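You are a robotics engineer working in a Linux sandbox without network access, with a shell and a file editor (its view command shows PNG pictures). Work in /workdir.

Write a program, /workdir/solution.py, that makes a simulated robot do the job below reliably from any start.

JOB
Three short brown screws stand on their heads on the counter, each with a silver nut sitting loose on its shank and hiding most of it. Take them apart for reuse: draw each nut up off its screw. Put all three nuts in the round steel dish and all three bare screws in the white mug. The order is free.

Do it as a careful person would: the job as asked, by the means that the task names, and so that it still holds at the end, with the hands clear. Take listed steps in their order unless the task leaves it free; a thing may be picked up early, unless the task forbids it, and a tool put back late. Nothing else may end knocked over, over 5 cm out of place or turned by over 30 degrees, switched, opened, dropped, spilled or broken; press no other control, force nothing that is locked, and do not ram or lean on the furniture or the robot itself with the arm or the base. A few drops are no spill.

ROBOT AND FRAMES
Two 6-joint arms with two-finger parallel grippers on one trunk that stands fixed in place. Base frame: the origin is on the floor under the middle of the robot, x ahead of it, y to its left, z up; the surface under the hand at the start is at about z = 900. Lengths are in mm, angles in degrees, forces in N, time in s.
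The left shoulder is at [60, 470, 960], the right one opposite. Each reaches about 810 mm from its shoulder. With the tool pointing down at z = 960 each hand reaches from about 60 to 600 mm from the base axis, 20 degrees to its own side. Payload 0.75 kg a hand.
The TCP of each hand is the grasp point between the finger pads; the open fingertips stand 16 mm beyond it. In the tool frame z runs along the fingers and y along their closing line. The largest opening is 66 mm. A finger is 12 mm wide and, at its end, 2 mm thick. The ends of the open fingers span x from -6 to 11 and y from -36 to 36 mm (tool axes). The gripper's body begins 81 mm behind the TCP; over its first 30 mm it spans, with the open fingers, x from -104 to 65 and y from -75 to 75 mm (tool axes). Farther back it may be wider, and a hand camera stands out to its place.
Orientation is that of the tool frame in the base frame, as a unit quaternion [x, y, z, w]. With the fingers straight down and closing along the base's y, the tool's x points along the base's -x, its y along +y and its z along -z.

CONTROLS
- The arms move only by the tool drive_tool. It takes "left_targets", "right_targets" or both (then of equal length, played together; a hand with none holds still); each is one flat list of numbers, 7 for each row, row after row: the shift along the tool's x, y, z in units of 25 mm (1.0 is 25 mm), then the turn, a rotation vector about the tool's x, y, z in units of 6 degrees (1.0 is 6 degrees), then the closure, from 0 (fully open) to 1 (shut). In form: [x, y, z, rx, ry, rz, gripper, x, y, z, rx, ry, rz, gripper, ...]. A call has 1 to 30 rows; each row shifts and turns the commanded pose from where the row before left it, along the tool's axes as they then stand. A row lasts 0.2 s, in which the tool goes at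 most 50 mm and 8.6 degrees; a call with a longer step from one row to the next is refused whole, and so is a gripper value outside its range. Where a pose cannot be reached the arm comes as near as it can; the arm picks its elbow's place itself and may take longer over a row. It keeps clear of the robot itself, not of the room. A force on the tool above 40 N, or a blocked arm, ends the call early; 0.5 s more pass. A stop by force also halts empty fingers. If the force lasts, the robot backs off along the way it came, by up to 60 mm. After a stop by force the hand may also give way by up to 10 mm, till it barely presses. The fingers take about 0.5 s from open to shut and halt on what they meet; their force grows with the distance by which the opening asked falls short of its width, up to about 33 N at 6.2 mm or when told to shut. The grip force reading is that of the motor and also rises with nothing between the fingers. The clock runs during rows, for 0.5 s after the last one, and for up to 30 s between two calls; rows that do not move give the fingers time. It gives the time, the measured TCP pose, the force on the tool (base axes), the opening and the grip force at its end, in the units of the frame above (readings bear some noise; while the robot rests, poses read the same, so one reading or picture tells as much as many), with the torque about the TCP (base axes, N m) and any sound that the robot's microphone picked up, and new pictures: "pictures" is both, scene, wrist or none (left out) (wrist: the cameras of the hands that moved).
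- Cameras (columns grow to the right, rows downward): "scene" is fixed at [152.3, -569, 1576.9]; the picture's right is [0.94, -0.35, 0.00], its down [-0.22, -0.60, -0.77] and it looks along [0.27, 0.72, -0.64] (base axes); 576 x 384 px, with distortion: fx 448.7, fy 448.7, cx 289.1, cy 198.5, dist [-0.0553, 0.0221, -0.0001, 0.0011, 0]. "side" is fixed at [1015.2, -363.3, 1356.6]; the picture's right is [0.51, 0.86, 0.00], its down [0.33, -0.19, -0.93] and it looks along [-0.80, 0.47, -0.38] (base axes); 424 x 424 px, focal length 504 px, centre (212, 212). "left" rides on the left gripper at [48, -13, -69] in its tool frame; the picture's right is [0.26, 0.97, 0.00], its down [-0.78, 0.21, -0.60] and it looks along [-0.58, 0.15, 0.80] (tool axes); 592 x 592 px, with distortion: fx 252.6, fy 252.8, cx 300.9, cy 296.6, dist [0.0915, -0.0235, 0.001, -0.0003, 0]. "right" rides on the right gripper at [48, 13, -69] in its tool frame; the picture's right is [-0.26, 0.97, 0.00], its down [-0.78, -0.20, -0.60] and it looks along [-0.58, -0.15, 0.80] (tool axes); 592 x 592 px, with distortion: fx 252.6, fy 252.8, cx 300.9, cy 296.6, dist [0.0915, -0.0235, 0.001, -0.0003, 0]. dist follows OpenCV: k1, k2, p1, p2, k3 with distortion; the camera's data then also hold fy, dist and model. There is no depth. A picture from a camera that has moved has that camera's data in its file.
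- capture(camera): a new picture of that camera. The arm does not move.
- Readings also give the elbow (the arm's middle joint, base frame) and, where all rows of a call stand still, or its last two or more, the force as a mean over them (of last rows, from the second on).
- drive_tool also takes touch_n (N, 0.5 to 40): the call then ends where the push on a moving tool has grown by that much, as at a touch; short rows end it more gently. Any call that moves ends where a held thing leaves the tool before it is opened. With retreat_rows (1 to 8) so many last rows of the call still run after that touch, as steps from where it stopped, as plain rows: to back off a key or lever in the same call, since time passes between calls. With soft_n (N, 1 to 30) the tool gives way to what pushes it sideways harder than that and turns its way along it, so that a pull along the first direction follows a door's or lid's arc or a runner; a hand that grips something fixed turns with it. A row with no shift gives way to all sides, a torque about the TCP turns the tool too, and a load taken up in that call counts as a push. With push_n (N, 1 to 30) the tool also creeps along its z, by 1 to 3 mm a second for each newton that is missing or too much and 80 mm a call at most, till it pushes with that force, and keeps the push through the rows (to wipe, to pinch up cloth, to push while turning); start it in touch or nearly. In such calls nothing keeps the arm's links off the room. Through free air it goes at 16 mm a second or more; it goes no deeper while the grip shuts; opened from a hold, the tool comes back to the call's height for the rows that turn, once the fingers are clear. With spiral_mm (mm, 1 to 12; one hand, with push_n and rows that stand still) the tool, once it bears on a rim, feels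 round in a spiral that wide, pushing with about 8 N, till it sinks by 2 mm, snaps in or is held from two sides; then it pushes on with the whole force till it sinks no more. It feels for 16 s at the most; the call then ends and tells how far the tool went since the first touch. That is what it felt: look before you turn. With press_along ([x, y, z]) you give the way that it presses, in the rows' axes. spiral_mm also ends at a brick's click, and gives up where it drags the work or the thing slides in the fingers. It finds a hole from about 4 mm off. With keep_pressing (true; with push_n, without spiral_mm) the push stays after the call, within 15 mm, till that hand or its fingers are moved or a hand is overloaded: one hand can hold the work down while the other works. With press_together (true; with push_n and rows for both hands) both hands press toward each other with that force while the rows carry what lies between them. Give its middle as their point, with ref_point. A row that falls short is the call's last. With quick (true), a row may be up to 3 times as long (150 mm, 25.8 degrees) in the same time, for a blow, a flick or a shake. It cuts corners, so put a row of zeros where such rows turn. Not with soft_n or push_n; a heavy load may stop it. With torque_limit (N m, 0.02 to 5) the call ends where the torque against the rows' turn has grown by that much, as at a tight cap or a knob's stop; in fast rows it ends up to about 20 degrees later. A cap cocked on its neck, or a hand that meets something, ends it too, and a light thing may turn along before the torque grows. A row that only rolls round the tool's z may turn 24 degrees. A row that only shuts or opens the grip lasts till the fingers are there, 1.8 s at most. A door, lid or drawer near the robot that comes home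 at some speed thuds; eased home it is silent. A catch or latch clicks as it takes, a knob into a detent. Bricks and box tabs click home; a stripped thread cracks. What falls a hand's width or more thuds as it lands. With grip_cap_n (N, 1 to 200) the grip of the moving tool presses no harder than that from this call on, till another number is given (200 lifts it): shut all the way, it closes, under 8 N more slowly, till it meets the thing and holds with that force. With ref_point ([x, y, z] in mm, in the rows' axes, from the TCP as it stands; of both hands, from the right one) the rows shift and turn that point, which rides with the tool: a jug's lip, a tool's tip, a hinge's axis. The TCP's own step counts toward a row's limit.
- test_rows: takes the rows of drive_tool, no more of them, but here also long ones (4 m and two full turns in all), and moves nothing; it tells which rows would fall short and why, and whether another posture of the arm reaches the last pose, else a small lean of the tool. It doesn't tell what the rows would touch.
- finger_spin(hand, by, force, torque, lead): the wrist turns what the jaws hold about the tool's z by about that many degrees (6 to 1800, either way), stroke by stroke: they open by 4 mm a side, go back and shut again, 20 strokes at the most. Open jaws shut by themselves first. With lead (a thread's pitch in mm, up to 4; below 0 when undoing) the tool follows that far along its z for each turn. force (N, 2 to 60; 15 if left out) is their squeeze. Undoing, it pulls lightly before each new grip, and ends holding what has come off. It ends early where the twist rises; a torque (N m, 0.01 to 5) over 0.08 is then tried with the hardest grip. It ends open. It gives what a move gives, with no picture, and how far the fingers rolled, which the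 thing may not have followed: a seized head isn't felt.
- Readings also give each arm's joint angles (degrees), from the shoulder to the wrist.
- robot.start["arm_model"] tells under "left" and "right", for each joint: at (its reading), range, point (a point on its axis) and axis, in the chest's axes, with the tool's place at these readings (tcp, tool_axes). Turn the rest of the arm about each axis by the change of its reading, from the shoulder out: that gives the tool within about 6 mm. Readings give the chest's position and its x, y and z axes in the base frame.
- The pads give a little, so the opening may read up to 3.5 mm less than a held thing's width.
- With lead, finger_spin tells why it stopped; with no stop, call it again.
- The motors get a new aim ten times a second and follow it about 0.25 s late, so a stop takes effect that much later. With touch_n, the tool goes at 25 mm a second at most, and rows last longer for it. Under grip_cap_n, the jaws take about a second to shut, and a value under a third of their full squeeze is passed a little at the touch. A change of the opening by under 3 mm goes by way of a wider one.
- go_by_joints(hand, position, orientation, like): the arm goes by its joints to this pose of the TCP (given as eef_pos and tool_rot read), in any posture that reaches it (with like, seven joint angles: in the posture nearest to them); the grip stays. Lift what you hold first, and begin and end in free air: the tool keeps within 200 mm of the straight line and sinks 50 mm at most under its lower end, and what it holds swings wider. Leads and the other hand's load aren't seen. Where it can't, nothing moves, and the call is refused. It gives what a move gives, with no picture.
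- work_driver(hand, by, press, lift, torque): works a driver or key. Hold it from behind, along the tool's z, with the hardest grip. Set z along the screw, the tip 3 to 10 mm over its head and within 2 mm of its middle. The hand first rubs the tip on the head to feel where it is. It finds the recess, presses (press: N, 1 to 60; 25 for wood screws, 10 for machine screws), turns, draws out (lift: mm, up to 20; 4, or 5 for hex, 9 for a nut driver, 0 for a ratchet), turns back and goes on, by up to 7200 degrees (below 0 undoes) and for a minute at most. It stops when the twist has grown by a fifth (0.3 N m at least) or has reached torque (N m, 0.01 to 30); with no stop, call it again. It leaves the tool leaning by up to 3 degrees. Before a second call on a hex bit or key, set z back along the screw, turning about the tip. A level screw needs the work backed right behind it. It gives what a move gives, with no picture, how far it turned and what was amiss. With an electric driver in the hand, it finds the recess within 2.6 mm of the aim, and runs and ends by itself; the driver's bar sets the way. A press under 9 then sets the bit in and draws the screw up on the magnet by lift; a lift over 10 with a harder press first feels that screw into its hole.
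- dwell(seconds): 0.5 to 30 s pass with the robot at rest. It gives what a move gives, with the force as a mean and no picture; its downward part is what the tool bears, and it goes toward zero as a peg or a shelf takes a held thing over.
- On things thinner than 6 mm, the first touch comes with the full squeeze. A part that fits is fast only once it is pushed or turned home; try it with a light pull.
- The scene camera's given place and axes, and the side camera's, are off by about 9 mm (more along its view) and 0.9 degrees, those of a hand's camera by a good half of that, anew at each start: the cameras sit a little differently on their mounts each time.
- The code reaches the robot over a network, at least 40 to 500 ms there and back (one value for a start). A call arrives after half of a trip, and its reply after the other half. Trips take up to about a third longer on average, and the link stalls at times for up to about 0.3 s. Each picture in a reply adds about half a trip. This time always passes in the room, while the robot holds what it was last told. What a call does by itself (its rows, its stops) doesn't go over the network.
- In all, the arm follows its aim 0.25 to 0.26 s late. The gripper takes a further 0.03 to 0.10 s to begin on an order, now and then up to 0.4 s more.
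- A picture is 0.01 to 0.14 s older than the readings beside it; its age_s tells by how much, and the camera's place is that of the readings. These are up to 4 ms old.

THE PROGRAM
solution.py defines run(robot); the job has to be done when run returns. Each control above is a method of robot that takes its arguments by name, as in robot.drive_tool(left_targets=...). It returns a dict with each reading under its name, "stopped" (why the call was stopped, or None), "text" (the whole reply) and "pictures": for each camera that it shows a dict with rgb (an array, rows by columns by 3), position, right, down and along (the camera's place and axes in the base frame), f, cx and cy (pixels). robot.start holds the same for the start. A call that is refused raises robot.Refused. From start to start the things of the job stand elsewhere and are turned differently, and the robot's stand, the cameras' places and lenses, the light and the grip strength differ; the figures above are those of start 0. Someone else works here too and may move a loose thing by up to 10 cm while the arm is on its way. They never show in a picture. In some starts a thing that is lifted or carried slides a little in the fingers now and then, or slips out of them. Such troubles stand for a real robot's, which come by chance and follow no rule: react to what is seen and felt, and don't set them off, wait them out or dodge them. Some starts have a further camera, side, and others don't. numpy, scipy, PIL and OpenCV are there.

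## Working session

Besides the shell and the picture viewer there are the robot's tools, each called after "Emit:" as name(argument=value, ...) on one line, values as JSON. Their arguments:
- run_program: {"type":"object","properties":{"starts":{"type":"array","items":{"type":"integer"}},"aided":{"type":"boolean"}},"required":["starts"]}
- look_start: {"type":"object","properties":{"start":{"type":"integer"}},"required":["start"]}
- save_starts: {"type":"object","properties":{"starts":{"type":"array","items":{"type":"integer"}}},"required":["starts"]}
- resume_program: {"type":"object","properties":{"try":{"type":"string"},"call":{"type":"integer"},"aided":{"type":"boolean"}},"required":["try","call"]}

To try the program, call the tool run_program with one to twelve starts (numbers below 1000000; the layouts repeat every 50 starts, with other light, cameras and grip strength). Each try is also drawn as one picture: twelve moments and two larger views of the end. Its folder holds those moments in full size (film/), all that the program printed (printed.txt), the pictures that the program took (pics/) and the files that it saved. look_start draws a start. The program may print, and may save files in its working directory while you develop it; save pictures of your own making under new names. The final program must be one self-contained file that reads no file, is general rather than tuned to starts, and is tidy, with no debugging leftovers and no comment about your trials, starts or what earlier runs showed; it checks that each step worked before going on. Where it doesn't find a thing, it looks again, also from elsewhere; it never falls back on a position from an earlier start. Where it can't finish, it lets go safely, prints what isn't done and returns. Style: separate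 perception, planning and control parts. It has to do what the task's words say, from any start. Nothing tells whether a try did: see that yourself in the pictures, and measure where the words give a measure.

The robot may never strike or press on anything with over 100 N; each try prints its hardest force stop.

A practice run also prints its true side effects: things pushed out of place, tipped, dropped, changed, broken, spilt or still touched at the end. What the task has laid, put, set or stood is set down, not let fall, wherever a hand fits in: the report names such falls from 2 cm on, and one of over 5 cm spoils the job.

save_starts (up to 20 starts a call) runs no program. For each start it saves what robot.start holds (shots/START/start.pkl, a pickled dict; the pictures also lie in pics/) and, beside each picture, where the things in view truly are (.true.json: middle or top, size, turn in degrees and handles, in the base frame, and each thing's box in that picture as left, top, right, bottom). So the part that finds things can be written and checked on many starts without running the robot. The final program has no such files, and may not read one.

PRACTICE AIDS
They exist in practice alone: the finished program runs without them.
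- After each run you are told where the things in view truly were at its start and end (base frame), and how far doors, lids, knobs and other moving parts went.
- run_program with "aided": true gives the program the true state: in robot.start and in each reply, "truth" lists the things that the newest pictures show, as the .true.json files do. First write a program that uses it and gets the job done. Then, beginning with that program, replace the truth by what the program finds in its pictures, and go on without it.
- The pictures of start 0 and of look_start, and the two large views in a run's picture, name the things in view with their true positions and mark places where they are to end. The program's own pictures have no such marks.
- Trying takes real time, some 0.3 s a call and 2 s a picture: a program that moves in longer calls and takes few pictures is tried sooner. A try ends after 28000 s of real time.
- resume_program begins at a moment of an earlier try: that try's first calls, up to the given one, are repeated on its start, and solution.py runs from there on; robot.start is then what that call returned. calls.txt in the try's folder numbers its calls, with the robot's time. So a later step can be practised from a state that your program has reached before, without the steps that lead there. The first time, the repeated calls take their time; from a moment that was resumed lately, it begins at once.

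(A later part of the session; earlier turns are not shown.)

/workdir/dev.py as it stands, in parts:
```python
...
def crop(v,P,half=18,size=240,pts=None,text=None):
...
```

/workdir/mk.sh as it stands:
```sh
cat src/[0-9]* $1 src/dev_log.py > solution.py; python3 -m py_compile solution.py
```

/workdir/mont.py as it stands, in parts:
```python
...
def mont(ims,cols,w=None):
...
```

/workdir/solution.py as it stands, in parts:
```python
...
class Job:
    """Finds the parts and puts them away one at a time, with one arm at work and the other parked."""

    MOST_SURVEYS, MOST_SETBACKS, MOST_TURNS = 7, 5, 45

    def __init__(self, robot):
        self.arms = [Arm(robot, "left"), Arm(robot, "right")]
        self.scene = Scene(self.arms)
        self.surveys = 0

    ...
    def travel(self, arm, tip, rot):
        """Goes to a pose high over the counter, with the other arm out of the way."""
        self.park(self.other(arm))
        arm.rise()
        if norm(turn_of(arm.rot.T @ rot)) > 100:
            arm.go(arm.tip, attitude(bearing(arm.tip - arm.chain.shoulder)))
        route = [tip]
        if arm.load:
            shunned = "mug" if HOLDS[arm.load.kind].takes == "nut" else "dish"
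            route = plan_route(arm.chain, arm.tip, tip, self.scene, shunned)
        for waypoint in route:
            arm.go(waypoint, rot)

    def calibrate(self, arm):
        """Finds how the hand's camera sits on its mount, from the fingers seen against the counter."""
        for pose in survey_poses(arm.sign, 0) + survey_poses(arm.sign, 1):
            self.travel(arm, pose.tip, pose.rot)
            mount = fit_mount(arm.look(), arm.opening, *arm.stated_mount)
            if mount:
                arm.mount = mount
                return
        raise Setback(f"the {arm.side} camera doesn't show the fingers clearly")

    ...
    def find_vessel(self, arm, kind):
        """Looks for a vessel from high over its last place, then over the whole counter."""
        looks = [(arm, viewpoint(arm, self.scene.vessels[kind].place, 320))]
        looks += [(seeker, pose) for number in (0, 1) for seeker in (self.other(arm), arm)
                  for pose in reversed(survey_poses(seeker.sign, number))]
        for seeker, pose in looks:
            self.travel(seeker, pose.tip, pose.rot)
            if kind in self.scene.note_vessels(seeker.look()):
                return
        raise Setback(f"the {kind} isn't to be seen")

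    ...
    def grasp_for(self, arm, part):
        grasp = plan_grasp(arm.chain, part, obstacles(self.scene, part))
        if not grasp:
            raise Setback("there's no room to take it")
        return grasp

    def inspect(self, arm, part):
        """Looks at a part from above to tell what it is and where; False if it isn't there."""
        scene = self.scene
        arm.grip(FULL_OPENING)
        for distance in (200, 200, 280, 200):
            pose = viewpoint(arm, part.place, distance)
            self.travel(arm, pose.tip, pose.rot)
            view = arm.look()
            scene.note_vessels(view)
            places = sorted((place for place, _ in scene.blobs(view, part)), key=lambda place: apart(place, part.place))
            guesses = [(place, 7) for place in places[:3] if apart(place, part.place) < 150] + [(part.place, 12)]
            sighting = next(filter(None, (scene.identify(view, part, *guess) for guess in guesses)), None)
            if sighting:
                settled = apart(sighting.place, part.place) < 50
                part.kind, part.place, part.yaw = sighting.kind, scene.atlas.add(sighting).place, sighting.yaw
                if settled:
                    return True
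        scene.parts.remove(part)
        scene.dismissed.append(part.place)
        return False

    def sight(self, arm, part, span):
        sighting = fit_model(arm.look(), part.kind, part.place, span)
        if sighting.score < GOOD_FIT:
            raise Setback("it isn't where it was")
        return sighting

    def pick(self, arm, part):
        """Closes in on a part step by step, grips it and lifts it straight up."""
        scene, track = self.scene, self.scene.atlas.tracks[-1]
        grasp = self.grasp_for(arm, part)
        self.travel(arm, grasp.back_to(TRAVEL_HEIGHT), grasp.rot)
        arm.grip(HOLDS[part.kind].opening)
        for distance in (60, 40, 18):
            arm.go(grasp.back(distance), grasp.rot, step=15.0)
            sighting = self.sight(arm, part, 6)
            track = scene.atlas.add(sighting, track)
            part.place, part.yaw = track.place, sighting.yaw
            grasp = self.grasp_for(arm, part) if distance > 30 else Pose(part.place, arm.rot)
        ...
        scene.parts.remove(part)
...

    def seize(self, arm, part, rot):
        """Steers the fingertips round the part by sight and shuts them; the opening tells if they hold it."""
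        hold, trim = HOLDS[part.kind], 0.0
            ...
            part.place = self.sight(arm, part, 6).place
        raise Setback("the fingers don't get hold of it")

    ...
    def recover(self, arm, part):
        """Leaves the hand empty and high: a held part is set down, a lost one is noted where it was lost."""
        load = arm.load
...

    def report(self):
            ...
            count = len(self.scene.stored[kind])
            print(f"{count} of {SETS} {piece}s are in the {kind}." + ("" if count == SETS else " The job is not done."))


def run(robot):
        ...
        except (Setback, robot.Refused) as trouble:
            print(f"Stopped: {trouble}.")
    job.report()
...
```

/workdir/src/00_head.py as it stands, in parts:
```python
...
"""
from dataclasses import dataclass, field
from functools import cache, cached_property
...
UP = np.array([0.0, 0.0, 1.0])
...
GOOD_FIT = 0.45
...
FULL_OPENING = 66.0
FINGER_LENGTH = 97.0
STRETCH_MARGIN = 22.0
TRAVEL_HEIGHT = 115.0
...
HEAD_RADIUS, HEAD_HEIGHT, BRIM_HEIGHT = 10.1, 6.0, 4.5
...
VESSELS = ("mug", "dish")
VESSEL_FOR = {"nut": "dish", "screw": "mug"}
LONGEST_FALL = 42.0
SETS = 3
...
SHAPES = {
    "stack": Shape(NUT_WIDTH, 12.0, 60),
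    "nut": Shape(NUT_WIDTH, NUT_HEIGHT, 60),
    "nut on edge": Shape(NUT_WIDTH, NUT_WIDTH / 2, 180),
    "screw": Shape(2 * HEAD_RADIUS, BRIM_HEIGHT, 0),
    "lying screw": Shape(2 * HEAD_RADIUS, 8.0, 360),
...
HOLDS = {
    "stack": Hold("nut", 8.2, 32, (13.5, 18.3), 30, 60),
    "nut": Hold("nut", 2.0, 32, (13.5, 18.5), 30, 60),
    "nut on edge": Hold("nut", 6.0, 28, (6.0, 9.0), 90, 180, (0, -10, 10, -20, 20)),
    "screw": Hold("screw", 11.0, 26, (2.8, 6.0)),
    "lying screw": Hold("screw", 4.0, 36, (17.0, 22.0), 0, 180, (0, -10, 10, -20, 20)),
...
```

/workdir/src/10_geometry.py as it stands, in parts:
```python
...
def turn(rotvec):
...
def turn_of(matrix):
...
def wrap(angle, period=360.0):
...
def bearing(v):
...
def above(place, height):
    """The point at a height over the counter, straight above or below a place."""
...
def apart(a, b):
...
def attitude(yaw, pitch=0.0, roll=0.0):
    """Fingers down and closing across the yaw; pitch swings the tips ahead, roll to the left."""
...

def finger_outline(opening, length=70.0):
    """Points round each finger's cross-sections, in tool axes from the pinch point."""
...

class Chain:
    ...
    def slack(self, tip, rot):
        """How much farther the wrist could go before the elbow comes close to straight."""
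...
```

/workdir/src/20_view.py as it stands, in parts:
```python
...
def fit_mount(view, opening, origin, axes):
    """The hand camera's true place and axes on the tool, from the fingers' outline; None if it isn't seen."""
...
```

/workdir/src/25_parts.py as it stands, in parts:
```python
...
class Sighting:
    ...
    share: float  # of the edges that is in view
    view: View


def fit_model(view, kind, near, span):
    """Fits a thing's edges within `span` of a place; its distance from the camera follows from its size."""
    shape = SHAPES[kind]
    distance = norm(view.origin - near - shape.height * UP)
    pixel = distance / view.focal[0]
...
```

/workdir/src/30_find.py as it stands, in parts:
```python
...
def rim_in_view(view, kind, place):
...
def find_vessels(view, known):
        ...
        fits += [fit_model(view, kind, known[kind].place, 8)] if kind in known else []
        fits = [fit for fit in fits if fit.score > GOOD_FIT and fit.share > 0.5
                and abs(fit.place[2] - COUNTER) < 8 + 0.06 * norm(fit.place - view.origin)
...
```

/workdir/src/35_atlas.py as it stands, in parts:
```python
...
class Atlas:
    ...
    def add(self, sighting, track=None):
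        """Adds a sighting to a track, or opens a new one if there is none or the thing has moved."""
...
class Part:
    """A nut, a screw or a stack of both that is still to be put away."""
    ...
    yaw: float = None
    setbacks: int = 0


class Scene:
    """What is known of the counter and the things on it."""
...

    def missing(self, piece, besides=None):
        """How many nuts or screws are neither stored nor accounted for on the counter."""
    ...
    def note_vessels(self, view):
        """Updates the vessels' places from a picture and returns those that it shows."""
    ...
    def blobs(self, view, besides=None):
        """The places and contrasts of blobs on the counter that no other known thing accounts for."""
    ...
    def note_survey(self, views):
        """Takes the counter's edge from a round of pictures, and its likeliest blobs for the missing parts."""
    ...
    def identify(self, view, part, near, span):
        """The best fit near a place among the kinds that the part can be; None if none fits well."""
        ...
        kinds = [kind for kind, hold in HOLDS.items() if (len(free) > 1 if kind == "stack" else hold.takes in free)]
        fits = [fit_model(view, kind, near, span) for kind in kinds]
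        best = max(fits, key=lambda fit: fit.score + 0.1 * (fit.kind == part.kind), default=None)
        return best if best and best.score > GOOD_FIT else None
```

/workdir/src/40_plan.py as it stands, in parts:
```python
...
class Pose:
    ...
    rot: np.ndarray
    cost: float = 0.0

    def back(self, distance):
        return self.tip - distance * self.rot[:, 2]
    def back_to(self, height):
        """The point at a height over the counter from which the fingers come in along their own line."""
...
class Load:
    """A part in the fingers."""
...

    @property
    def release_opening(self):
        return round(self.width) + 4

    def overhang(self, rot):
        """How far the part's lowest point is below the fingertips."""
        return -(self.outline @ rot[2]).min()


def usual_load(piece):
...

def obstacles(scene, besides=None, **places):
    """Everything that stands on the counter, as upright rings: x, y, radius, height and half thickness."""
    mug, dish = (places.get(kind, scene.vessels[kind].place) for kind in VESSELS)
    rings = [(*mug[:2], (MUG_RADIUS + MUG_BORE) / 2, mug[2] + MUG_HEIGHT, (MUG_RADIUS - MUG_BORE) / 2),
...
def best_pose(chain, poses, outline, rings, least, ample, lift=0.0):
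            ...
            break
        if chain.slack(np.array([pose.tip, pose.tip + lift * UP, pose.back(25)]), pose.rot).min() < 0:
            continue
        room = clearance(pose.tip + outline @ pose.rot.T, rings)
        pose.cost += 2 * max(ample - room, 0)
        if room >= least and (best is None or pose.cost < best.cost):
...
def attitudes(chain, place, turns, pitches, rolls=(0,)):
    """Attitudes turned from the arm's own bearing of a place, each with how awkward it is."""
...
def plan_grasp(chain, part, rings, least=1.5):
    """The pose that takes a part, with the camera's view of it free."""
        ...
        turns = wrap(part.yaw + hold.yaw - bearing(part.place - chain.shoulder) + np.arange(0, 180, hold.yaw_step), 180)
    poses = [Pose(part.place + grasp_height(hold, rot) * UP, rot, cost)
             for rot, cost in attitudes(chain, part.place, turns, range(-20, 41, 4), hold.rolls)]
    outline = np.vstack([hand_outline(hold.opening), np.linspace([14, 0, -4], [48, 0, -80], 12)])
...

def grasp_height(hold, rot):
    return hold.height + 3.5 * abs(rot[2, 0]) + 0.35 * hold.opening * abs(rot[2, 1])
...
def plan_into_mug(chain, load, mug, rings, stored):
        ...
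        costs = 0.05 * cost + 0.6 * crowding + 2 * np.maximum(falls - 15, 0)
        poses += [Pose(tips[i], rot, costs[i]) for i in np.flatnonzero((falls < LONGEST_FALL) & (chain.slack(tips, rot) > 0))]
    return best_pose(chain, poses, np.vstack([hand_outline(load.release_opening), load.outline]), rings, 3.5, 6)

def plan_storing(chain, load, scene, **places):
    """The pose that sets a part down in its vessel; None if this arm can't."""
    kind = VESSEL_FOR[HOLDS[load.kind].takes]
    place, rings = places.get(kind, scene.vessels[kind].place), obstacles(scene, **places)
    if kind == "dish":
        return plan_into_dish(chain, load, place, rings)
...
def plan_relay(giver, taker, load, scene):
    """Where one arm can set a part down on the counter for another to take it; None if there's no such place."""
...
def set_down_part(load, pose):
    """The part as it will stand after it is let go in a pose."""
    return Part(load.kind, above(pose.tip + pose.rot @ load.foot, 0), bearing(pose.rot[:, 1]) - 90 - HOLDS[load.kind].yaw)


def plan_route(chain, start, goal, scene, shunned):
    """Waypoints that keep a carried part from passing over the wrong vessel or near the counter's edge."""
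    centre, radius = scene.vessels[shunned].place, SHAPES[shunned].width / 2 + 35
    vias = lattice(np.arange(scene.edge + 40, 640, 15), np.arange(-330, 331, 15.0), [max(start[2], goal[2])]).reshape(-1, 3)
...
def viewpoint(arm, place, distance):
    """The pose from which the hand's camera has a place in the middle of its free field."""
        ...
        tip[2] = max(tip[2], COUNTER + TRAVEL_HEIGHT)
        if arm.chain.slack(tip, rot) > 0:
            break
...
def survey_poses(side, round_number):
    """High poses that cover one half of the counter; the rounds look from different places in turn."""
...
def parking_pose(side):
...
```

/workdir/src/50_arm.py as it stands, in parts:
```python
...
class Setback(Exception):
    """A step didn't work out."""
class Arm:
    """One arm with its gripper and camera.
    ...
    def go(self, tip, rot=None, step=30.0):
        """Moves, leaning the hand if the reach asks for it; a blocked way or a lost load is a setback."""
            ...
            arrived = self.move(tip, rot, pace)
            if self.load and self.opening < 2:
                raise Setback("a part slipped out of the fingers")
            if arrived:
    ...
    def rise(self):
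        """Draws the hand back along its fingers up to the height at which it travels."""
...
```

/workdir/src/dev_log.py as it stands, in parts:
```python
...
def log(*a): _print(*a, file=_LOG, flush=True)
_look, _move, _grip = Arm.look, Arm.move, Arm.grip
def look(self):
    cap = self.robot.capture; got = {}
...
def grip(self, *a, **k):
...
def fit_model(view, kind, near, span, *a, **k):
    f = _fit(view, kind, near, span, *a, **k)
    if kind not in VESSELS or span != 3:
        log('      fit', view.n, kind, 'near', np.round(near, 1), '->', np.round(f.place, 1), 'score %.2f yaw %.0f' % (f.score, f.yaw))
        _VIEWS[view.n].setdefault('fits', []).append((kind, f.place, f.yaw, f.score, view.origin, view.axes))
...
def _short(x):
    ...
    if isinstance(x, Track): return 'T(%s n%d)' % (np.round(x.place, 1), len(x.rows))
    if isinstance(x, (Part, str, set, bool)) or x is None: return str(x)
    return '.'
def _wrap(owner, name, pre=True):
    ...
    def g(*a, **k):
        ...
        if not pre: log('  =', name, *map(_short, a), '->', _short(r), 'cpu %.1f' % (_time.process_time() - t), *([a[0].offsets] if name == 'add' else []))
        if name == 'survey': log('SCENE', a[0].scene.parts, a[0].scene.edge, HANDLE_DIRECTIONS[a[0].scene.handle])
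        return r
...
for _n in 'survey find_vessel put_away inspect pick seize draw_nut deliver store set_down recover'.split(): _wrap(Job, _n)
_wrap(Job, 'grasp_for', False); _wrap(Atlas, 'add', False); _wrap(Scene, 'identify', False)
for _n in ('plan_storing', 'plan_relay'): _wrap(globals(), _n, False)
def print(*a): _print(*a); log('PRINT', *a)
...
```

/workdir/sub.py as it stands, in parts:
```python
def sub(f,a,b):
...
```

```bash
cd /workdir; python3 - <<'E'
from sub import sub
sub('00_head.py','STRETCH_MARGIN = 22.0','STRETCH_MARGIN = 12.0')
sub('00_head.py','LONGEST_FALL = 42.0','LONGEST_FALL = 47.0')
sub('40_plan.py','''        if chain.slack(np.array([pose.tip, pose.tip + lift * UP, pose.back(25)]), pose.rot).min() < 0:
            continue
''','''        slack = chain.slack(np.array([pose.tip, pose.tip + lift * UP, pose.back(25)]), pose.rot).min()
        if slack < 0:
            continue
''')
sub('40_plan.py','pose.cost += 2 * max(ample - room, 0)','pose.cost += 2 * max(ample - room, 0) + max(10 - slack, 0)')
sub('40_plan.py','if arm.chain.slack(tip, rot) > 0:','if arm.chain.slack(tip, rot) > 10:')
sub('40_plan.py','''    def overhang(self''','''    @property
    def vessel(self):
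        return VESSEL_FOR[HOLDS[self.kind].takes]

    def overhang(self''')
sub('40_plan.py','''    kind = VESSEL_FOR[HOLDS[load.kind].takes]
    place, rings = places.get(kind, scene.vessels[kind].place), obstacles(scene, **places)
    if kind == "dish":''','''    place, rings = places.get(load.vessel, scene.vessels[load.vessel].place), obstacles(scene, **places)
    if load.vessel == "dish":''')
sub('50_arm.py','''            raise Setback("a part slipped out of the fingers")''','''            raise Setback("it slipped out of the fingers")''')
E
cat > src/60_job.py <<'E'
class Job:
    """Finds the parts and puts them away one at a time, with one arm at work and the other parked."""

    MOST_SURVEYS, MOST_SETBACKS, MOST_TURNS = 7, 4, 60
    RELAY_COST = 24

    def __init__(self, robot):
        self.arms = [Arm(robot, "left"), Arm(robot, "right")]
        self.scene = Scene(self.arms)
        self.surveys = 0

    def other(self, arm):
        return self.arms[1 - self.arms.index(arm)]

    def work(self):
        scene = self.scene
        self.park_both()
        for arm in self.arms:
            self.calibrate(arm)
        for _ in range(self.MOST_TURNS):
            waiting = [part for part in scene.parts if part.setbacks < self.MOST_SETBACKS]
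            if waiting and len(scene.vessels) == len(VESSELS):
                self.put_away(min(reversed(waiting), key=lambda part: part.setbacks // 2))
            elif not scene.done and self.surveys < self.MOST_SURVEYS:
                self.survey()
            else:
                break

    # Getting about and looking

    def park(self, arm):
        pose = parking_pose(arm.sign)
        if norm(arm.tip - pose.tip) > 40:
            arm.rise()
            arm.go(pose.tip, pose.rot)

    def park_both(self):
        for arm in sorted(self.arms, key=lambda arm: norm(arm.tip - parking_pose(arm.sign).tip)):
            self.park(arm)

    def travel(self, arm, tip, rot):
        """Goes to a pose high over the counter, with the other arm out of the way."""
        self.park(self.other(arm))
        arm.rise()
        if norm(turn_of(arm.rot.T @ rot)) > 100:
            arm.go(arm.tip, attitude(bearing(arm.tip - arm.chain.shoulder)))
        for waypoint in plan_route(arm.chain, arm.tip, tip, self.scene, arm.load) if arm.load else [tip]:
            arm.go(waypoint, rot)

    def look_from(self, arm, pose):
        self.travel(arm, pose.tip, pose.rot)
        return arm.look()

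    def calibrate(self, arm):
        """Finds how the hand's camera sits on its mount, from the fingers seen against the counter."""
        for pose in survey_poses(arm.sign, 0) + survey_poses(arm.sign, 1):
            mount = fit_mount(self.look_from(arm, pose), arm.opening, *arm.stated_mount)
            if mount:
                arm.mount = mount
                return
        raise Setback(f"the {arm.side} camera doesn't show the fingers clearly")

    def survey(self):
        """Looks over the whole counter and into both vessels with each hand's camera."""
        scene, views = self.scene, []
        for part in list(scene.parts):
            scene.dismiss(part)
        for arm in reversed(self.arms):
            arm.grip(FULL_OPENING)
            for pose in survey_poses(arm.sign, self.surveys):
                views.append(self.look_from(arm, pose))
                scene.note_vessels(views[-1])
            for track in list(scene.vessels.values()):
                views.append(self.look_from(arm, viewpoint(arm, track.place, 260)))
                scene.note_vessels(views[-1])
        scene.note_survey(views)
        self.surveys += 1

    def find_vessel(self, arm, kind):
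        """Looks for a vessel from high over its last place, then over the whole counter."""
        looks = [(arm, viewpoint(arm, self.scene.vessels[kind].place, 320))]
        looks += [(seeker, pose) for number in (0, 1) for seeker in (self.other(arm), arm)
                  for pose in reversed(survey_poses(seeker.sign, number))]
        if not any(kind in self.scene.note_vessels(self.look_from(*look)) for look in looks):
            raise Setback(f"the {kind} isn't to be seen")

    def vessels_in_place(self, arm, wanted=None):
        """Looks whether the vessels by the hand still stand where they did, and finds one that has gone."""
        vessels, view = self.scene.vessels, arm.look()
        before = {kind: track.place for kind, track in vessels.items()}
        expected = {kind for kind, place in before.items()
                    if kind == wanted or apart(place, arm.tip) < 200 and rim_in_view(view, kind, place) > 0.7}
        gone = expected - self.scene.note_vessels(view)
        for kind in gone:
            self.find_vessel(arm, kind)
        return not gone and all(apart(vessels[kind].place, place) < 12 for kind, place in before.items())

    # One part, from the counter to where it goes

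    def put_away(self, part):
        arm = self.choose_arm(part)
        try:
            if self.inspect(arm, part):
                self.pick(arm, part)
                self.deliver(arm)
        except Setback as setback:
            print(f"Setback with a {arm.load.kind if arm.load else part.kind}: {setback}.")
            part.setbacks += 1
            self.recover(arm)

    def choose_arm(self, part):
        """The arm that takes the part with the least effort, counting that of passing it on."""
        rings, load = obstacles(self.scene, part), usual_load(HOLDS[part.kind].takes)

        def effort(arm):
            grasp = plan_grasp(arm.chain, part, rings)
            if not grasp:
                return 1000 + apart(part.place, arm.chain.shoulder)
            return grasp.cost + (0 if self.stores_well(arm, load) else 500 if part.relayed else self.RELAY_COST)

        return min(self.arms, key=effort)

    def stores_well(self, arm, load):
        """Whether an arm should store a load itself rather than pass it to the other."""
        own = plan_storing(arm.chain, load, self.scene)
        if not own or own.cost < (40 if load.vessel == "dish" else 20):
            return bool(own)
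        others = plan_storing(self.other(arm).chain, load, self.scene)
        return not others or own.cost < others.cost + 8

    def grasp_for(self, arm, part):
        grasp = plan_grasp(arm.chain, part, obstacles(self.scene, part))
        if not grasp:
            raise Setback("there's no room to take it")
        return grasp

    def inspect(self, arm, part):
        """Looks at a part from above to tell what it is and where; False if it isn't there."""
        scene = self.scene
        arm.grip(FULL_OPENING)
        for distance in (200, 280):
            view = self.look_from(arm, viewpoint(arm, part.place, distance))
            scene.note_vessels(view)
            places = sorted((place for place, _ in scene.blobs(view, part)), key=lambda place: apart(place, part.place))
            guesses = [(place, 7) for place in places[:3] if apart(place, part.place) < 200] + [(part.place, 14)]
            sighting = next(filter(None, (scene.identify(view, part, *guess) for guess in guesses)), None)
            if sighting:
                settled = apart(sighting.place, part.place) < 50
                part.kind, part.place, part.yaw = sighting.kind, scene.atlas.add(sighting).place, sighting.yaw
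                return settled
        scene.dismiss(part)
        return False

    def sight(self, arm, part, span):
        sighting = fit_model(arm.look(), part.kind, part.place, span)
        if not sighting.good:
            raise Setback("it isn't where it was")
        return sighting

    def pick(self, arm, part):
        """Closes in on a part step by step, grips it and lifts it straight up."""
        scene, track = self.scene, self.scene.atlas.tracks[-1]
        for _ in range(3):
            grasp = self.grasp_for(arm, part)
            self.travel(arm, grasp.back_to(TRAVEL_HEIGHT), grasp.rot)
            if self.vessels_in_place(arm):
                break
        arm.grip(HOLDS[part.kind].opening)
        for distance in (65, 40, 18):
            arm.go(grasp.back(distance), grasp.rot, step=15.0)
            sighting = self.sight(arm, part, 7)
            track = scene.atlas.add(sighting, track)
            part.place, part.yaw = track.place, sighting.yaw
            grasp = refine_grasp(grasp, part)
        self.seize(arm, part, grasp.rot)
        foot = part.place + HEAD_HEIGHT * UP * (part.kind == "stack")
        kind = "nut" if part.kind == "stack" else part.kind
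        arm.load = Load(kind, arm.opening, (foot - arm.tip) @ arm.rot * [1, 0, 1], arm.rot.T)
        scene.parts.remove(part)
        if part.kind == "stack":
            self.draw_nut(arm, part)
        else:
            arm.go(arm.tip + 22 * UP, step=8.0)

    def seize(self, arm, part, rot):
        """Steers the fingertips round the part by sight and shuts them; the opening tells if they hold it."""
        hold, trim = HOLDS[part.kind], 0.0
        for _ in range(3):
            lift = (grasp_height(hold, rot) + trim) * UP
            for leeway in (1.0, 1.0, 1.2, 1.4, 1.6, 2.0):
                arm.go(part.place + lift, rot, step=4.0)
                part.place = self.sight(arm, part, 3).place
                miss = arm.tip - part.place - lift
                if abs(miss[2]) < 1.3 * leeway and all(abs(miss @ rot)[:2] < leeway * np.array([1.8, 2.2])):
                    break
            arm.grip(0)
            if hold.widths[0] < arm.opening < hold.widths[1]:
                return
            trim += 1.5 if arm.opening > hold.widths[1] else -1.5
            arm.grip(hold.opening)
            arm.go(arm.tip + 10 * UP, step=5.0)
            part.place = self.sight(arm, part, 6).place
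        raise Setback("the fingers don't get hold of it")

    def draw_nut(self, arm, stack):
        """Draws the held nut straight up off its screw, and looks whether the screw has stayed."""
        self.scene.parts.append(Part("screw", above(stack.place, 0)))
        arm.go(arm.tip + 22 * UP, step=4.0)
        arm.go(arm.tip + 25 * UP, step=10.0)
        if not fit_model(arm.look(), "screw", stack.place, 10).good:
            raise Setback("its screw doesn't stand where it did")

    def deliver(self, arm):
        """Takes the load to its vessel, or to a place on the counter from which the other arm can."""
        load, scene = arm.load, self.scene
        for _ in range(6):
            relay = not self.stores_well(arm, load) and plan_relay(arm.chain, self.other(arm).chain, load, scene)
            pose = plan_storing((self.other(arm) if relay else arm).chain, load, scene)
            if not pose:
                raise Setback(f"there's no way to the {load.vessel}")
            pose = relay or pose
            self.travel(arm, pose.back_to(TRAVEL_HEIGHT), pose.rot)
            if not self.vessels_in_place(arm, None if relay else load.vessel):
                continue
            if relay:
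                return self.set_down(arm, pose)
            if self.store(arm, pose):
                return
            self.find_vessel(arm, load.vessel)
        raise Setback(f"the {load.vessel} doesn't stay in sight")

    def store(self, arm, pose):
        """Lowers the load into its vessel by a last look from over the rim and lets go; False if the vessel has gone."""
        load, scene, kind = arm.load, self.scene, arm.load.vessel

        def entry():
            return pose.back_to(SHAPES[kind].height + load.overhang(pose.rot) + 12)

        arm.go(entry(), pose.rot, step=15.0)
        vessel = fit_model(arm.look(), kind, scene.vessels[kind].place, 6)
        if not vessel.good:
            return False
        pose.tip = pose.tip + vessel.place - pose.anchor
        arm.go(entry(), pose.rot, step=15.0)
        arm.go(pose.back(12), pose.rot, step=10.0)
        arm.go(pose.tip, pose.rot, step=4.0)
        fit_model(arm.look(), kind, vessel.place, 6)
        arm.load = None
        arm.grip(load.release_opening + 3 * (kind == "dish"))
        scene.stored[kind].append((arm.tip + arm.rot @ load.foot - vessel.place) * [1, 1, 0])
        arm.go(entry(), pose.rot, step=10.0)
        arm.rise()
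        fit_model(arm.look(), kind, vessel.place, 6)
        return True

    def set_down(self, arm, pose):
        load = arm.load
        arm.go(pose.back(15), pose.rot, step=20.0)
        arm.go(pose.tip, pose.rot, step=4.0)
        arm.load = None
        arm.grip(load.release_opening + 6)
        self.scene.parts.append(set_down_part(load, Pose(arm.tip, arm.rot)))
        arm.go(pose.back(30), step=10.0)

    def recover(self, arm):
        """Leaves the hand empty and high: a held part is set down, a lost one is noted where it was lost."""
        if arm.holding:
            pose = plan_relay(arm.chain, arm.chain, arm.load, self.scene)
            with suppress(Setback):
                self.travel(arm, pose.back_to(TRAVEL_HEIGHT), pose.rot)
                self.set_down(arm, pose)
        if arm.holding:
            raise Setback("a part can't be set down")
        if arm.load:
            self.scene.parts.append(Part(HOLDS[arm.load.kind].takes, above(arm.tip, 0)))
            arm.load = None
        arm.rise()

    def report(self):
        for piece, kind in VESSEL_FOR.items():
            count = len(self.scene.stored[kind])
            print(f"{count} of {SETS} {piece}s are in the {kind}." + ("" if count == SETS else " The job is not done."))


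def run(robot):
    job = Job(robot)
    for step in (job.work, job.park_both):
        try:
            step()
        except (Setback, robot.Refused) as trouble:
            print(f"Stopped: {trouble}.")
    job.report()
E
python3 - <<'E'
from sub import sub
sub('00_head.py','from dataclasses','from contextlib import suppress\nfrom dataclasses')
sub('25_parts.py','''    view: View

''','''    view: View

    @property
    def good(self):
        return self.score > GOOD_FIT and self.share > (0.3 if self.kind in VESSELS else 0.6)

''')
sub('30_find.py','fit.score > GOOD_FIT and fit.share > 0.5','fit.good and fit.share > 0.5')
sub('35_atlas.py','''    setbacks: int = 0
''','''    relayed: bool = False
    setbacks: int = 0
''')
sub('35_atlas.py','''    def missing(self''','''    @property
    def done(self):
        return all(len(contents) == SETS for contents in self.stored.values())

    def dismiss(self, part):
        self.parts.remove(part)
        self.dismissed.append(part.place)

    def missing(self''')
sub('35_atlas.py','''        fits = [fit_model(view, kind, near, span) for kind in kinds]
        best = max(fits, key=lambda fit: fit.score + 0.1 * (fit.kind == part.kind), default=None)
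        return best if best and best.score > GOOD_FIT else None''','''        fits = [fit_model(view, kind, near, span) for kind in kinds]
        return max((fit for fit in fits if fit.good), key=lambda fit: fit.score + 0.1 * (fit.kind == part.kind), default=None)''')
sub('40_plan.py','''    cost: float = 0.0
''','''    cost: float = 0.0
    anchor: np.ndarray = None  # the place of the vessel that the pose was planned for
''')
sub('40_plan.py','* UP, rot, cost)\n             for rot, cost in attitudes(chain, dish','* UP, rot, cost, dish)\n             for rot, cost in attitudes(chain, dish')
sub('40_plan.py','Pose(tips[i], rot, costs[i])','Pose(tips[i], rot, costs[i], mug)')
sub('40_plan.py','def obstacles(scene, besides=None, **places):','def obstacles(scene, besides=None):')
sub('40_plan.py','(places.get(kind, scene.vessels[kind].place) for kind in VESSELS)','(scene.vessels[kind].place for kind in VESSELS)')
sub('40_plan.py','def plan_storing(chain, load, scene, **places):','def plan_storing(chain, load, scene):')
sub('40_plan.py','places.get(load.vessel, scene.vessels[load.vessel].place), obstacles(scene, **places)','scene.vessels[load.vessel].place, obstacles(scene)')
sub('40_plan.py','''def grasp_height''','''def refine_grasp(grasp, part):
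    """The same grasp, brought to the part's newest place and turn."""
    hold, rot = HOLDS[part.kind], grasp.rot
    if SHAPES[part.kind].period:
        rot = turn(np.clip(wrap(part.yaw + hold.yaw - hand_yaw(rot), hold.yaw_step), -10, 10) * UP) @ rot
    return Pose(part.place + grasp_height(hold, rot) * UP, rot)


def grasp_height''')
sub('40_plan.py','bearing(pose.rot[:, 1]) - 90 - HOLDS[load.kind].yaw)','hand_yaw(pose.rot) - HOLDS[load.kind].yaw, True)')
sub('10_geometry.py','''def finger_outline''','''def hand_yaw(rot):
    return bearing(rot[:, 1]) - 90


def finger_outline''')
sub('40_plan.py','''def plan_route(chain, start, goal, scene, shunned):
    """Waypoints that keep a carried part from passing over the wrong vessel or near the counter's edge."""
''','''def plan_route(chain, start, goal, scene, load):
    """Waypoints that keep a carried part from passing over the wrong vessel or near the counter's edge."""
    shunned = next(kind for kind in VESSELS if kind != load.vessel)
''')
sub('50_arm.py','''    def look(self):''','''    @property
    def holding(self):
        return self.load is not None and self.opening > 2

    def look(self):''')
sub('50_arm.py','if self.load and self.opening < 2:','if self.load and not self.holding:')
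sub('dev_log.py',"'score %.2f yaw %.0f' % (f.score, f.yaw)","'score %.2f share %.2f yaw %.0f' % (f.score, f.share, f.yaw)")
sub('dev_log.py',"if kind not in VESSELS or span != 3:","if kind not in VESSELS or span == 6:")
sub('dev_log.py',"    if isinstance(x, (Part, str,","    if isinstance(x, Part): return 'P(%s %s sb%d)' % (x.kind, np.round(x.place, 1), x.setbacks)\n    if isinstance(x, Load): return 'L(%s %s %s)' % (x.kind, x.width, np.round(x.foot, 1))\n    if isinstance(x, Chain): return 'LR'[int(x.shoulder[1] < 0)]\n    if isinstance(x, (str,")
sub('dev_log.py',"log('SCENE', a[0].scene.parts,","log('SCENE', *map(_short, a[0].scene.parts),")
sub('dev_log.py',"_wrap(Job, 'grasp_for', False);","_wrap(Job, 'grasp_for', False); _wrap(Job, 'vessels_in_place', False);")
E
cat > exp6.py <<'E'
def run(robot):
    job = Job(robot)
    job.work()
    for arm, kind in ((job.arms[0], 'dish'), (job.arms[1], 'mug')):
        arm.grip(66)
        for d in (230, 300):
            job.look_from(arm, viewpoint(arm, job.scene.vessels[kind].place, d)); _VIEWS[-1]['tag'] = kind
    job.park_both(); job.report()
E
sh mk.sh exp6.py
```

```text
(no output)
```

Emit:
run_program(starts=[4,5,6,7,8,9,10,11])

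```text
start 4: the program ran to its end; ended at 754 s after 402 calls; force stops 1, the hardest at 40 N; side effects: none; picture: runs/012_start4/film.png
truly, at the start (base frame, mm): nut middle [540.0, -210.0, 910.0], turned -90.0 degrees; steel parts dish middle [584.0, 56.0, 921.0], turned -1.0 degrees; tube screw middle [540.0, -210.0, 911.0], turned -90.0 degrees; enamel mug middle [433.0, 24.0, 940.0], turned 80.0 degrees; nut middle [410.0, -200.0, 910.0], turned -90.0 degrees; tube screw middle [410.0, -200.0, 911.0], turned -90.0 degrees; nut middle [500.0, 210.0, 910.0], turned -90.0 degrees; tube screw middle [500.0, 210.0, 911.0], turned -90.0 degrees
truly, at the end (base frame, mm): nut middle [618.0, 54.0, 918.0], turned -126.0 degrees; steel parts dish middle [584.0, 56.0, 921.0], turned -1.0 degrees; tube screw middle [437.0, 35.0, 915.0], turned -67.0 degrees; enamel mug middle [434.0, 24.0, 940.0], turned 80.0 degrees; nut middle [585.0, 25.0, 918.0], turned -127.0 degrees; tube screw middle [434.0, 3.0, 911.0], turned 82.0 degrees; nut middle [577.0, 70.0, 918.0], turned -98.0 degrees; tube screw middle [406.0, 19.0, 911.0], turned -61.0 degrees; water bottle middle [540.0, -605.0, 1006.0], turned -90.0 degrees; kettle lid middle [428.0, -755.0, 1037.0], turned 180.0 degrees; stove kettle middle [445.0, -755.0, 1012.0], turned 180.0 degrees
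3 of 3 nuts are in the dish.
3 of 3 screws are in the mug.

start 5: the program ran to its end; ended at 629 s after 330 calls; force stops 0; side effects: none; picture: runs/012_start5/film.png
truly, at the start (base frame, mm): nut middle [540.0, -160.0, 910.0], turned -90.0 degrees; steel parts dish middle [432.0, 143.0, 921.0], turned -103.0 degrees; tube screw middle [540.0, -160.0, 911.0], turned -90.0 degrees; enamel mug middle [412.0, -55.0, 940.0], turned -40.0 degrees; nut middle [410.0, -150.0, 910.0], turned -90.0 degrees; tube screw middle [410.0, -150.0, 911.0], turned -90.0 degrees; nut middle [500.0, 260.0, 910.0], turned -90.0 degrees; tube screw middle [500.0, 260.0, 911.0], turned -90.0 degrees; kettle lid middle [428.0, -705.0, 1037.0], turned 180.0 degrees; stove kettle middle [445.0, -705.0, 1012.0], turned 180.0 degrees; lid middle [540.0, -555.0, 1110.0], turned -90.0 degrees; water bottle middle [540.0, -555.0, 1006.0], turned -90.0 degrees
truly, at the end (base frame, mm): nut middle [433.0, 144.0, 918.0], turned -100.0 degrees; steel parts dish middle [432.0, 143.0, 921.0], turned -103.0 degrees; tube screw middle [472.0, -42.0, 915.0], turned -70.0 degrees; enamel mug middle [486.0, -51.0, 940.0], turned -41.0 degrees; nut middle [406.0, 158.0, 918.0], turned -40.0 degrees; tube screw middle [498.0, -35.0, 915.0], turned -129.0 degrees; nut middle [449.0, 115.0, 918.0], turned -101.0 degrees; tube screw middle [477.0, -18.0, 915.0], turned -72.0 degrees; lid middle [540.0, -555.0, 1110.0], turned -90.0 degrees; water bottle middle [540.0, -555.0, 1006.0], turned -90.0 degrees; kettle lid middle [428.0, -705.0, 1037.0], turned 180.0 degrees; stove kettle middle [445.0, -705.0, 1012.0], turned 180.0 degrees
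Setback with a nut: it isn't where it was.
3 of 3 nuts are in the dish.
3 of 3 screws are in the mug.

start 6: the program ran to its end; ended at 438 s after 282 calls; force stops 0; side effects: none; picture: runs/012_start6/film.png
truly, at the start (base frame, mm): nut middle [440.0, -160.0, 910.0], turned -90.0 degrees; steel parts dish middle [306.0, 120.0, 921.0], turned -81.0 degrees; tube screw middle [440.0, -160.0, 911.0], turned -90.0 degrees; enamel mug middle [423.0, -61.0, 940.0], turned 97.0 degrees; nut middle [310.0, -150.0, 910.0], turned -90.0 degrees; tube screw middle [310.0, -150.0, 911.0], turned -90.0 degrees; nut middle [400.0, 260.0, 910.0], turned -90.0 degrees; tube screw middle [400.0, 260.0, 911.0], turned -90.0 degrees
truly, at the end (base frame, mm): nut middle [292.0, 97.0, 918.0], turned -113.0 degrees; steel parts dish middle [306.0, 120.0, 921.0], turned -81.0 degrees; tube screw middle [435.0, -94.0, 915.0], turned -62.0 degrees; enamel mug middle [423.0, -61.0, 940.0], turned 97.0 degrees; nut middle [290.0, 124.0, 918.0], turned -52.0 degrees; tube screw middle [435.0, -61.0, 911.0], turned -20.0 degrees; nut middle [321.0, 91.0, 918.0], turned -115.0 degrees; tube screw middle [417.0, -81.0, 915.0], turned 180.0 degrees; lid middle [440.0, -555.0, 1110.0], turned -90.0 degrees; water bottle middle [440.0, -555.0, 1006.0], turned -90.0 degrees; kettle lid middle [328.0, -705.0, 1037.0], turned 180.0 degrees; stove kettle middle [345.0, -705.0, 1012.0], turned 180.0 degrees; flat screwdriver middle [677.0, 437.0, 912.0], turned 32.0 degrees; cross-head screwdriver middle [726.0, 330.0, 913.0], turned 16.0 degrees
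Setback with a screw: it isn't where it was.
3 of 3 nuts are in the dish.
3 of 3 screws are in the mug.

start 7: the program ran to its end; ended at 569 s after 318 calls; force stops 1, the hardest at 40 N; side effects: none; picture: runs/012_start7/film.png
truly, at the start (base frame, mm): nut middle [490.0, -210.0, 910.0], turned -90.0 degrees; steel parts dish middle [489.0, 98.0, 921.0], turned 180.0 degrees; tube screw middle [490.0, -210.0, 911.0], turned -90.0 degrees; enamel mug middle [410.0, -83.0, 940.0], turned -19.0 degrees; nut middle [360.0, -200.0, 910.0], turned -90.0 degrees; tube screw middle [360.0, -200.0, 911.0], turned -90.0 degrees; nut middle [450.0, 210.0, 910.0], turned -90.0 degrees; tube screw middle [450.0, 210.0, 911.0], turned -90.0 degrees
truly, at the end (base frame, mm): nut middle [462.0, 83.0, 918.0], turned -65.0 degrees; steel parts dish middle [489.0, 98.0, 921.0], turned 180.0 degrees; tube screw middle [385.0, -87.0, 915.0], turned -76.0 degrees; enamel mug middle [410.0, -83.0, 940.0], turned -19.0 degrees; nut middle [474.0, 124.0, 918.0], turned -40.0 degrees; tube screw middle [401.0, -104.0, 911.0], turned 22.0 degrees; nut middle [509.0, 100.0, 918.0], turned -40.0 degrees; lid middle [490.0, -605.0, 1110.0], turned -90.0 degrees; water bottle middle [490.0, -605.0, 1006.0], turned -90.0 degrees; kettle lid middle [378.0, -755.0, 1037.0], turned 180.0 degrees; stove kettle middle [395.0, -755.0, 1012.0], turned 180.0 degrees
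3 of 3 nuts are in the dish.
3 of 3 screws are in the mug.

start 8: the program ran to its end; ended at 411 s after 261 calls; force stops 0; side effects: none; picture: runs/012_start8/film.png
truly, at the start (base frame, mm): nut middle [490.0, -260.0, 910.0], turned -90.0 degrees; steel parts dish middle [491.0, 31.0, 921.0], turned -122.0 degrees; tube screw middle [490.0, -260.0, 911.0], turned -90.0 degrees; enamel mug middle [535.0, -163.0, 940.0], turned -82.0 degrees; nut middle [360.0, -250.0, 910.0], turned -90.0 degrees; tube screw middle [360.0, -250.0, 911.0], turned -90.0 degrees; nut middle [450.0, 160.0, 910.0], turned -90.0 degrees; tube screw middle [450.0, 160.0, 911.0], turned -90.0 degrees
truly, at the end (base frame, mm): nut middle [502.0, 49.0, 918.0], turned -69.0 degrees; steel parts dish middle [491.0, 31.0, 921.0], turned -122.0 degrees; tube screw middle [532.0, -147.0, 914.0], turned 10.0 degrees; enamel mug middle [535.0, -163.0, 940.0], turned -82.0 degrees; nut middle [482.0, 15.0, 918.0], turned -70.0 degrees; tube screw middle [528.0, -154.0, 915.0], turned -76.0 degrees; nut middle [464.0, 46.0, 918.0], turned -104.0 degrees; lid middle [490.0, -655.0, 1110.0], turned -90.0 degrees; water bottle middle [490.0, -655.0, 1006.0], turned -90.0 degrees
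3 of 3 nuts are in the dish.
3 of 3 screws are in the mug.

start 9: the program ran to its end; ended at 456 s after 261 calls; force stops 0; side effects: none; picture: runs/012_start9/film.png
truly, at the start (base frame, mm): nut middle [490.0, -210.0, 910.0], turned -90.0 degrees; steel parts dish middle [379.0, 94.0, 921.0], turned 10.0 degrees; tube screw middle [490.0, -210.0, 911.0], turned -90.0 degrees; enamel mug middle [454.0, -82.0, 940.0], turned -155.0 degrees; nut middle [360.0, -200.0, 910.0], turned -90.0 degrees; tube screw middle [360.0, -200.0, 911.0], turned -90.0 degrees; nut middle [450.0, 210.0, 910.0], turned -90.0 degrees; tube screw middle [450.0, 210.0, 911.0], turned -90.0 degrees
truly, at the end (base frame, mm): nut middle [398.0, 96.0, 918.0], turned -60.0 degrees; steel parts dish middle [379.0, 94.0, 921.0], turned 10.0 degrees; tube screw middle [476.0, -77.0, 916.0], turned -98.0 degrees; enamel mug middle [454.0, -82.0, 940.0], turned -155.0 degrees; nut middle [364.0, 69.0, 918.0], turned -60.0 degrees; tube screw middle [458.0, -79.0, 915.0], turned -96.0 degrees; nut middle [365.0, 120.0, 918.0], turned -113.0 degrees; tube screw middle [477.0, -65.0, 914.0], turned -175.0 degrees; lid middle [490.0, -605.0, 1110.0], turned -90.0 degrees; water bottle middle [490.0, -605.0, 1006.0], turned -90.0 degrees; kettle lid middle [378.0, -755.0, 1037.0], turned 180.0 degrees; stove kettle middle [395.0, -755.0, 1012.0], turned 180.0 degrees; flat screwdriver middle [727.0, 387.0, 912.0], turned 32.0 degrees
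3 of 3 nuts are in the dish.
3 of 3 screws are in the mug.

start 10: the program ran to its end; ended at 517 s after 322 calls; force stops 0; side effects: none; picture: runs/012_start10/film.png
truly, at the start (base frame, mm): nut middle [490.0, -260.0, 910.0], turned -90.0 degrees; steel parts dish middle [525.0, 52.0, 921.0], turned -179.0 degrees; tube screw middle [490.0, -260.0, 911.0], turned -90.0 degrees; enamel mug middle [361.0, -96.0, 940.0], turned -70.0 degrees; nut middle [360.0, -250.0, 910.0], turned -90.0 degrees; tube screw middle [360.0, -250.0, 911.0], turned -90.0 degrees; nut middle [450.0, 160.0, 910.0], turned -90.0 degrees; tube screw middle [450.0, 160.0, 911.0], turned -90.0 degrees
truly, at the end (base frame, mm): nut middle [553.0, 65.0, 918.0], turned -43.0 degrees; steel parts dish middle [525.0, 52.0, 921.0], turned -179.0 degrees; tube screw middle [352.0, -86.0, 916.0], turned -130.0 degrees; enamel mug middle [361.0, -96.0, 940.0], turned -70.0 degrees; nut middle [499.0, 66.0, 918.0], turned -42.0 degrees; tube screw middle [346.0, -106.0, 915.0], turned -63.0 degrees; nut middle [515.0, 37.0, 918.0], turned -102.0 degrees; tube screw middle [361.0, -74.0, 915.0], turned -100.0 degrees; lid middle [490.0, -655.0, 1110.0], turned -90.0 degrees; water bottle middle [490.0, -655.0, 1006.0], turned -90.0 degrees
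3 of 3 nuts are in the dish.
3 of 3 screws are in the mug.

start 11: the program ran to its end; ended at 565 s after 317 calls; force stops 0; side effects: none; picture: runs/012_start11/film.png
truly, at the start (base frame, mm): nut middle [490.0, -210.0, 910.0], turned -90.0 degrees; steel parts dish middle [487.0, 85.0, 921.0], turned 109.0 degrees; tube screw middle [490.0, -210.0, 911.0], turned -90.0 degrees; enamel mug middle [441.0, -95.0, 940.0], turned 80.0 degrees; nut middle [360.0, -200.0, 910.0], turned -90.0 degrees; tube screw middle [360.0, -200.0, 911.0], turned -90.0 degrees; nut middle [450.0, 210.0, 910.0], turned -90.0 degrees; tube screw middle [450.0, 210.0, 911.0], turned -90.0 degrees
truly, at the end (base frame, mm): nut middle [461.0, 72.0, 918.0], turned -66.0 degrees; steel parts dish middle [487.0, 85.0, 921.0], turned 109.0 degrees; tube screw middle [446.0, -92.0, 916.0], turned -34.0 degrees; enamel mug middle [440.0, -95.0, 940.0], turned 79.0 degrees; nut middle [473.0, 109.0, 918.0], turned -42.0 degrees; tube screw middle [429.0, -117.0, 915.0], turned -86.0 degrees; nut middle [505.0, 86.0, 918.0], turned -102.0 degrees; water bottle middle [490.0, -605.0, 1006.0], turned -90.0 degrees; kettle lid middle [378.0, -755.0, 1037.0], turned 180.0 degrees; stove kettle middle [395.0, -755.0, 1012.0], turned 180.0 degrees
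3 of 3 nuts are in the dish.
3 of 3 screws are in the mug.
```

```bash
cd /workdir; cat > ends.py <<'E'
from dev import *
import re
ims=[]
for d in sorted(glob.glob('runs/%s_*'%sys.argv[1]),key=lambda d:int(d.split('start')[1])):
    cur={}
    for l in open(d+'/log.txt'):
        m=re.match(r'  = add . S\((mug|dish).*-> T\(\[([^\]]*)\]',l)
        if m:cur[m[1]]=np.array(m[2].split(),float)
    s,V,M=load(d,lambda r:'tag' in r)
    for v in V[::2]: ims.append(crop(v,cur[v.tag]+25*UP,80,240,None,d[9:]))
cv2.imwrite('v/a.png',mont(ims,8))
E
python3 ends.py 012; grep -h -B3 -A3 -E 'op [0-9.]+ [a-z]' runs/012_start*/log.txt | cut -c1-220; for s in 4 5 6 7 8 9 10 11; do echo $s $(grep -c '> find_vessel' runs/012_start$s/log.txt) $(tail -1 runs/012_start$s/log.txt); done
```

```text
  = add . S(mug [432.3  10.4 901.1] 0.73) T([432.   10.2 901.7] n24) -> T([432.   10.2 901.7] n24) cpu 0.0 [-0.93 -0.16 -0.19  2.37  0.63 -4.57 -0.19 -0.19 -0.2   1.2  -0.96  1.93]
  = vessels_in_place . right mug -> True cpu 0.8
> store . right Pose([447.1  16.3 936.6] yaw 22 tilt 20 cost 28)
   move r t 708.5 [ 424.6    7.1 1003.4] err [-0.2  0.6 -3.5] F [-3.6, -6.9, -4.0] op 4.0 stopped in row 3 (right hand): the force on the tool passed its limit at 40 N (the readings are from after the stop); the commande
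   move r t 709.8 [ 424.6    7.1 1003.4] err [-1.6 -0.8 -6.8] F [10.4, 16.5, 1.9] op 4.0  
   view 140 right
      fit 140 mug near [432.   10.2 901.7] -> [432.   10.6 900.6] score 0.71 share 0.62 yaw 0
--
  = plan_storing L L(nut 15.1 [0.7 0.  2.4]) . -> Pose([465.   78.4 918.3] yaw -66 tilt 5 cost 10) cpu 0.0
  = plan_storing L L(nut 15.1 [0.7 0.  2.4]) . -> Pose([465.   78.4 918.3] yaw -66 tilt 5 cost 10) cpu 0.0
   move l t 466.1 [ 367.1   35.1 1015. ] err [-0.4 -0.4  3.8] F [-20.2, 28.2, -13.6] op 15.4  
   move l t 467.5 [ 461.6   86.1 1015. ] err [-89.5 -48.3  -0.1] F [-17.1, 22.4, -12.2] op 15.4 stopped in row 4 (left hand): the force on the tool passed its limit at 40 N (the readings are from after the stop); the com
   move l t 470.9 [ 461.6   86.1 1015. ] err [-1.9 -1.1 -6.1] F [-15.9, 13.7, -7.2] op 15.4  
   view 88 left
  = add . S(dish [490.7  93.4 899.9] 0.68) T([491.   93.3 899.1] n17) -> T([491.   93.3 899.1] n17) cpu 0.0 [ 0.68  0.04 -0.3  -0.44 -1.55 -0.62  0.13 -0.07  0.15 -0.94 -0.45 -2.16]
4 0 cpu 127.775325792
5 0 cpu 67.921496614
6 0 cpu 58.943102201
7 0 cpu 60.363117533
8 0 cpu 49.671443043
9 0 cpu 49.702800013
10 0 cpu 65.311703091
11 0 cpu 63.042163288
```

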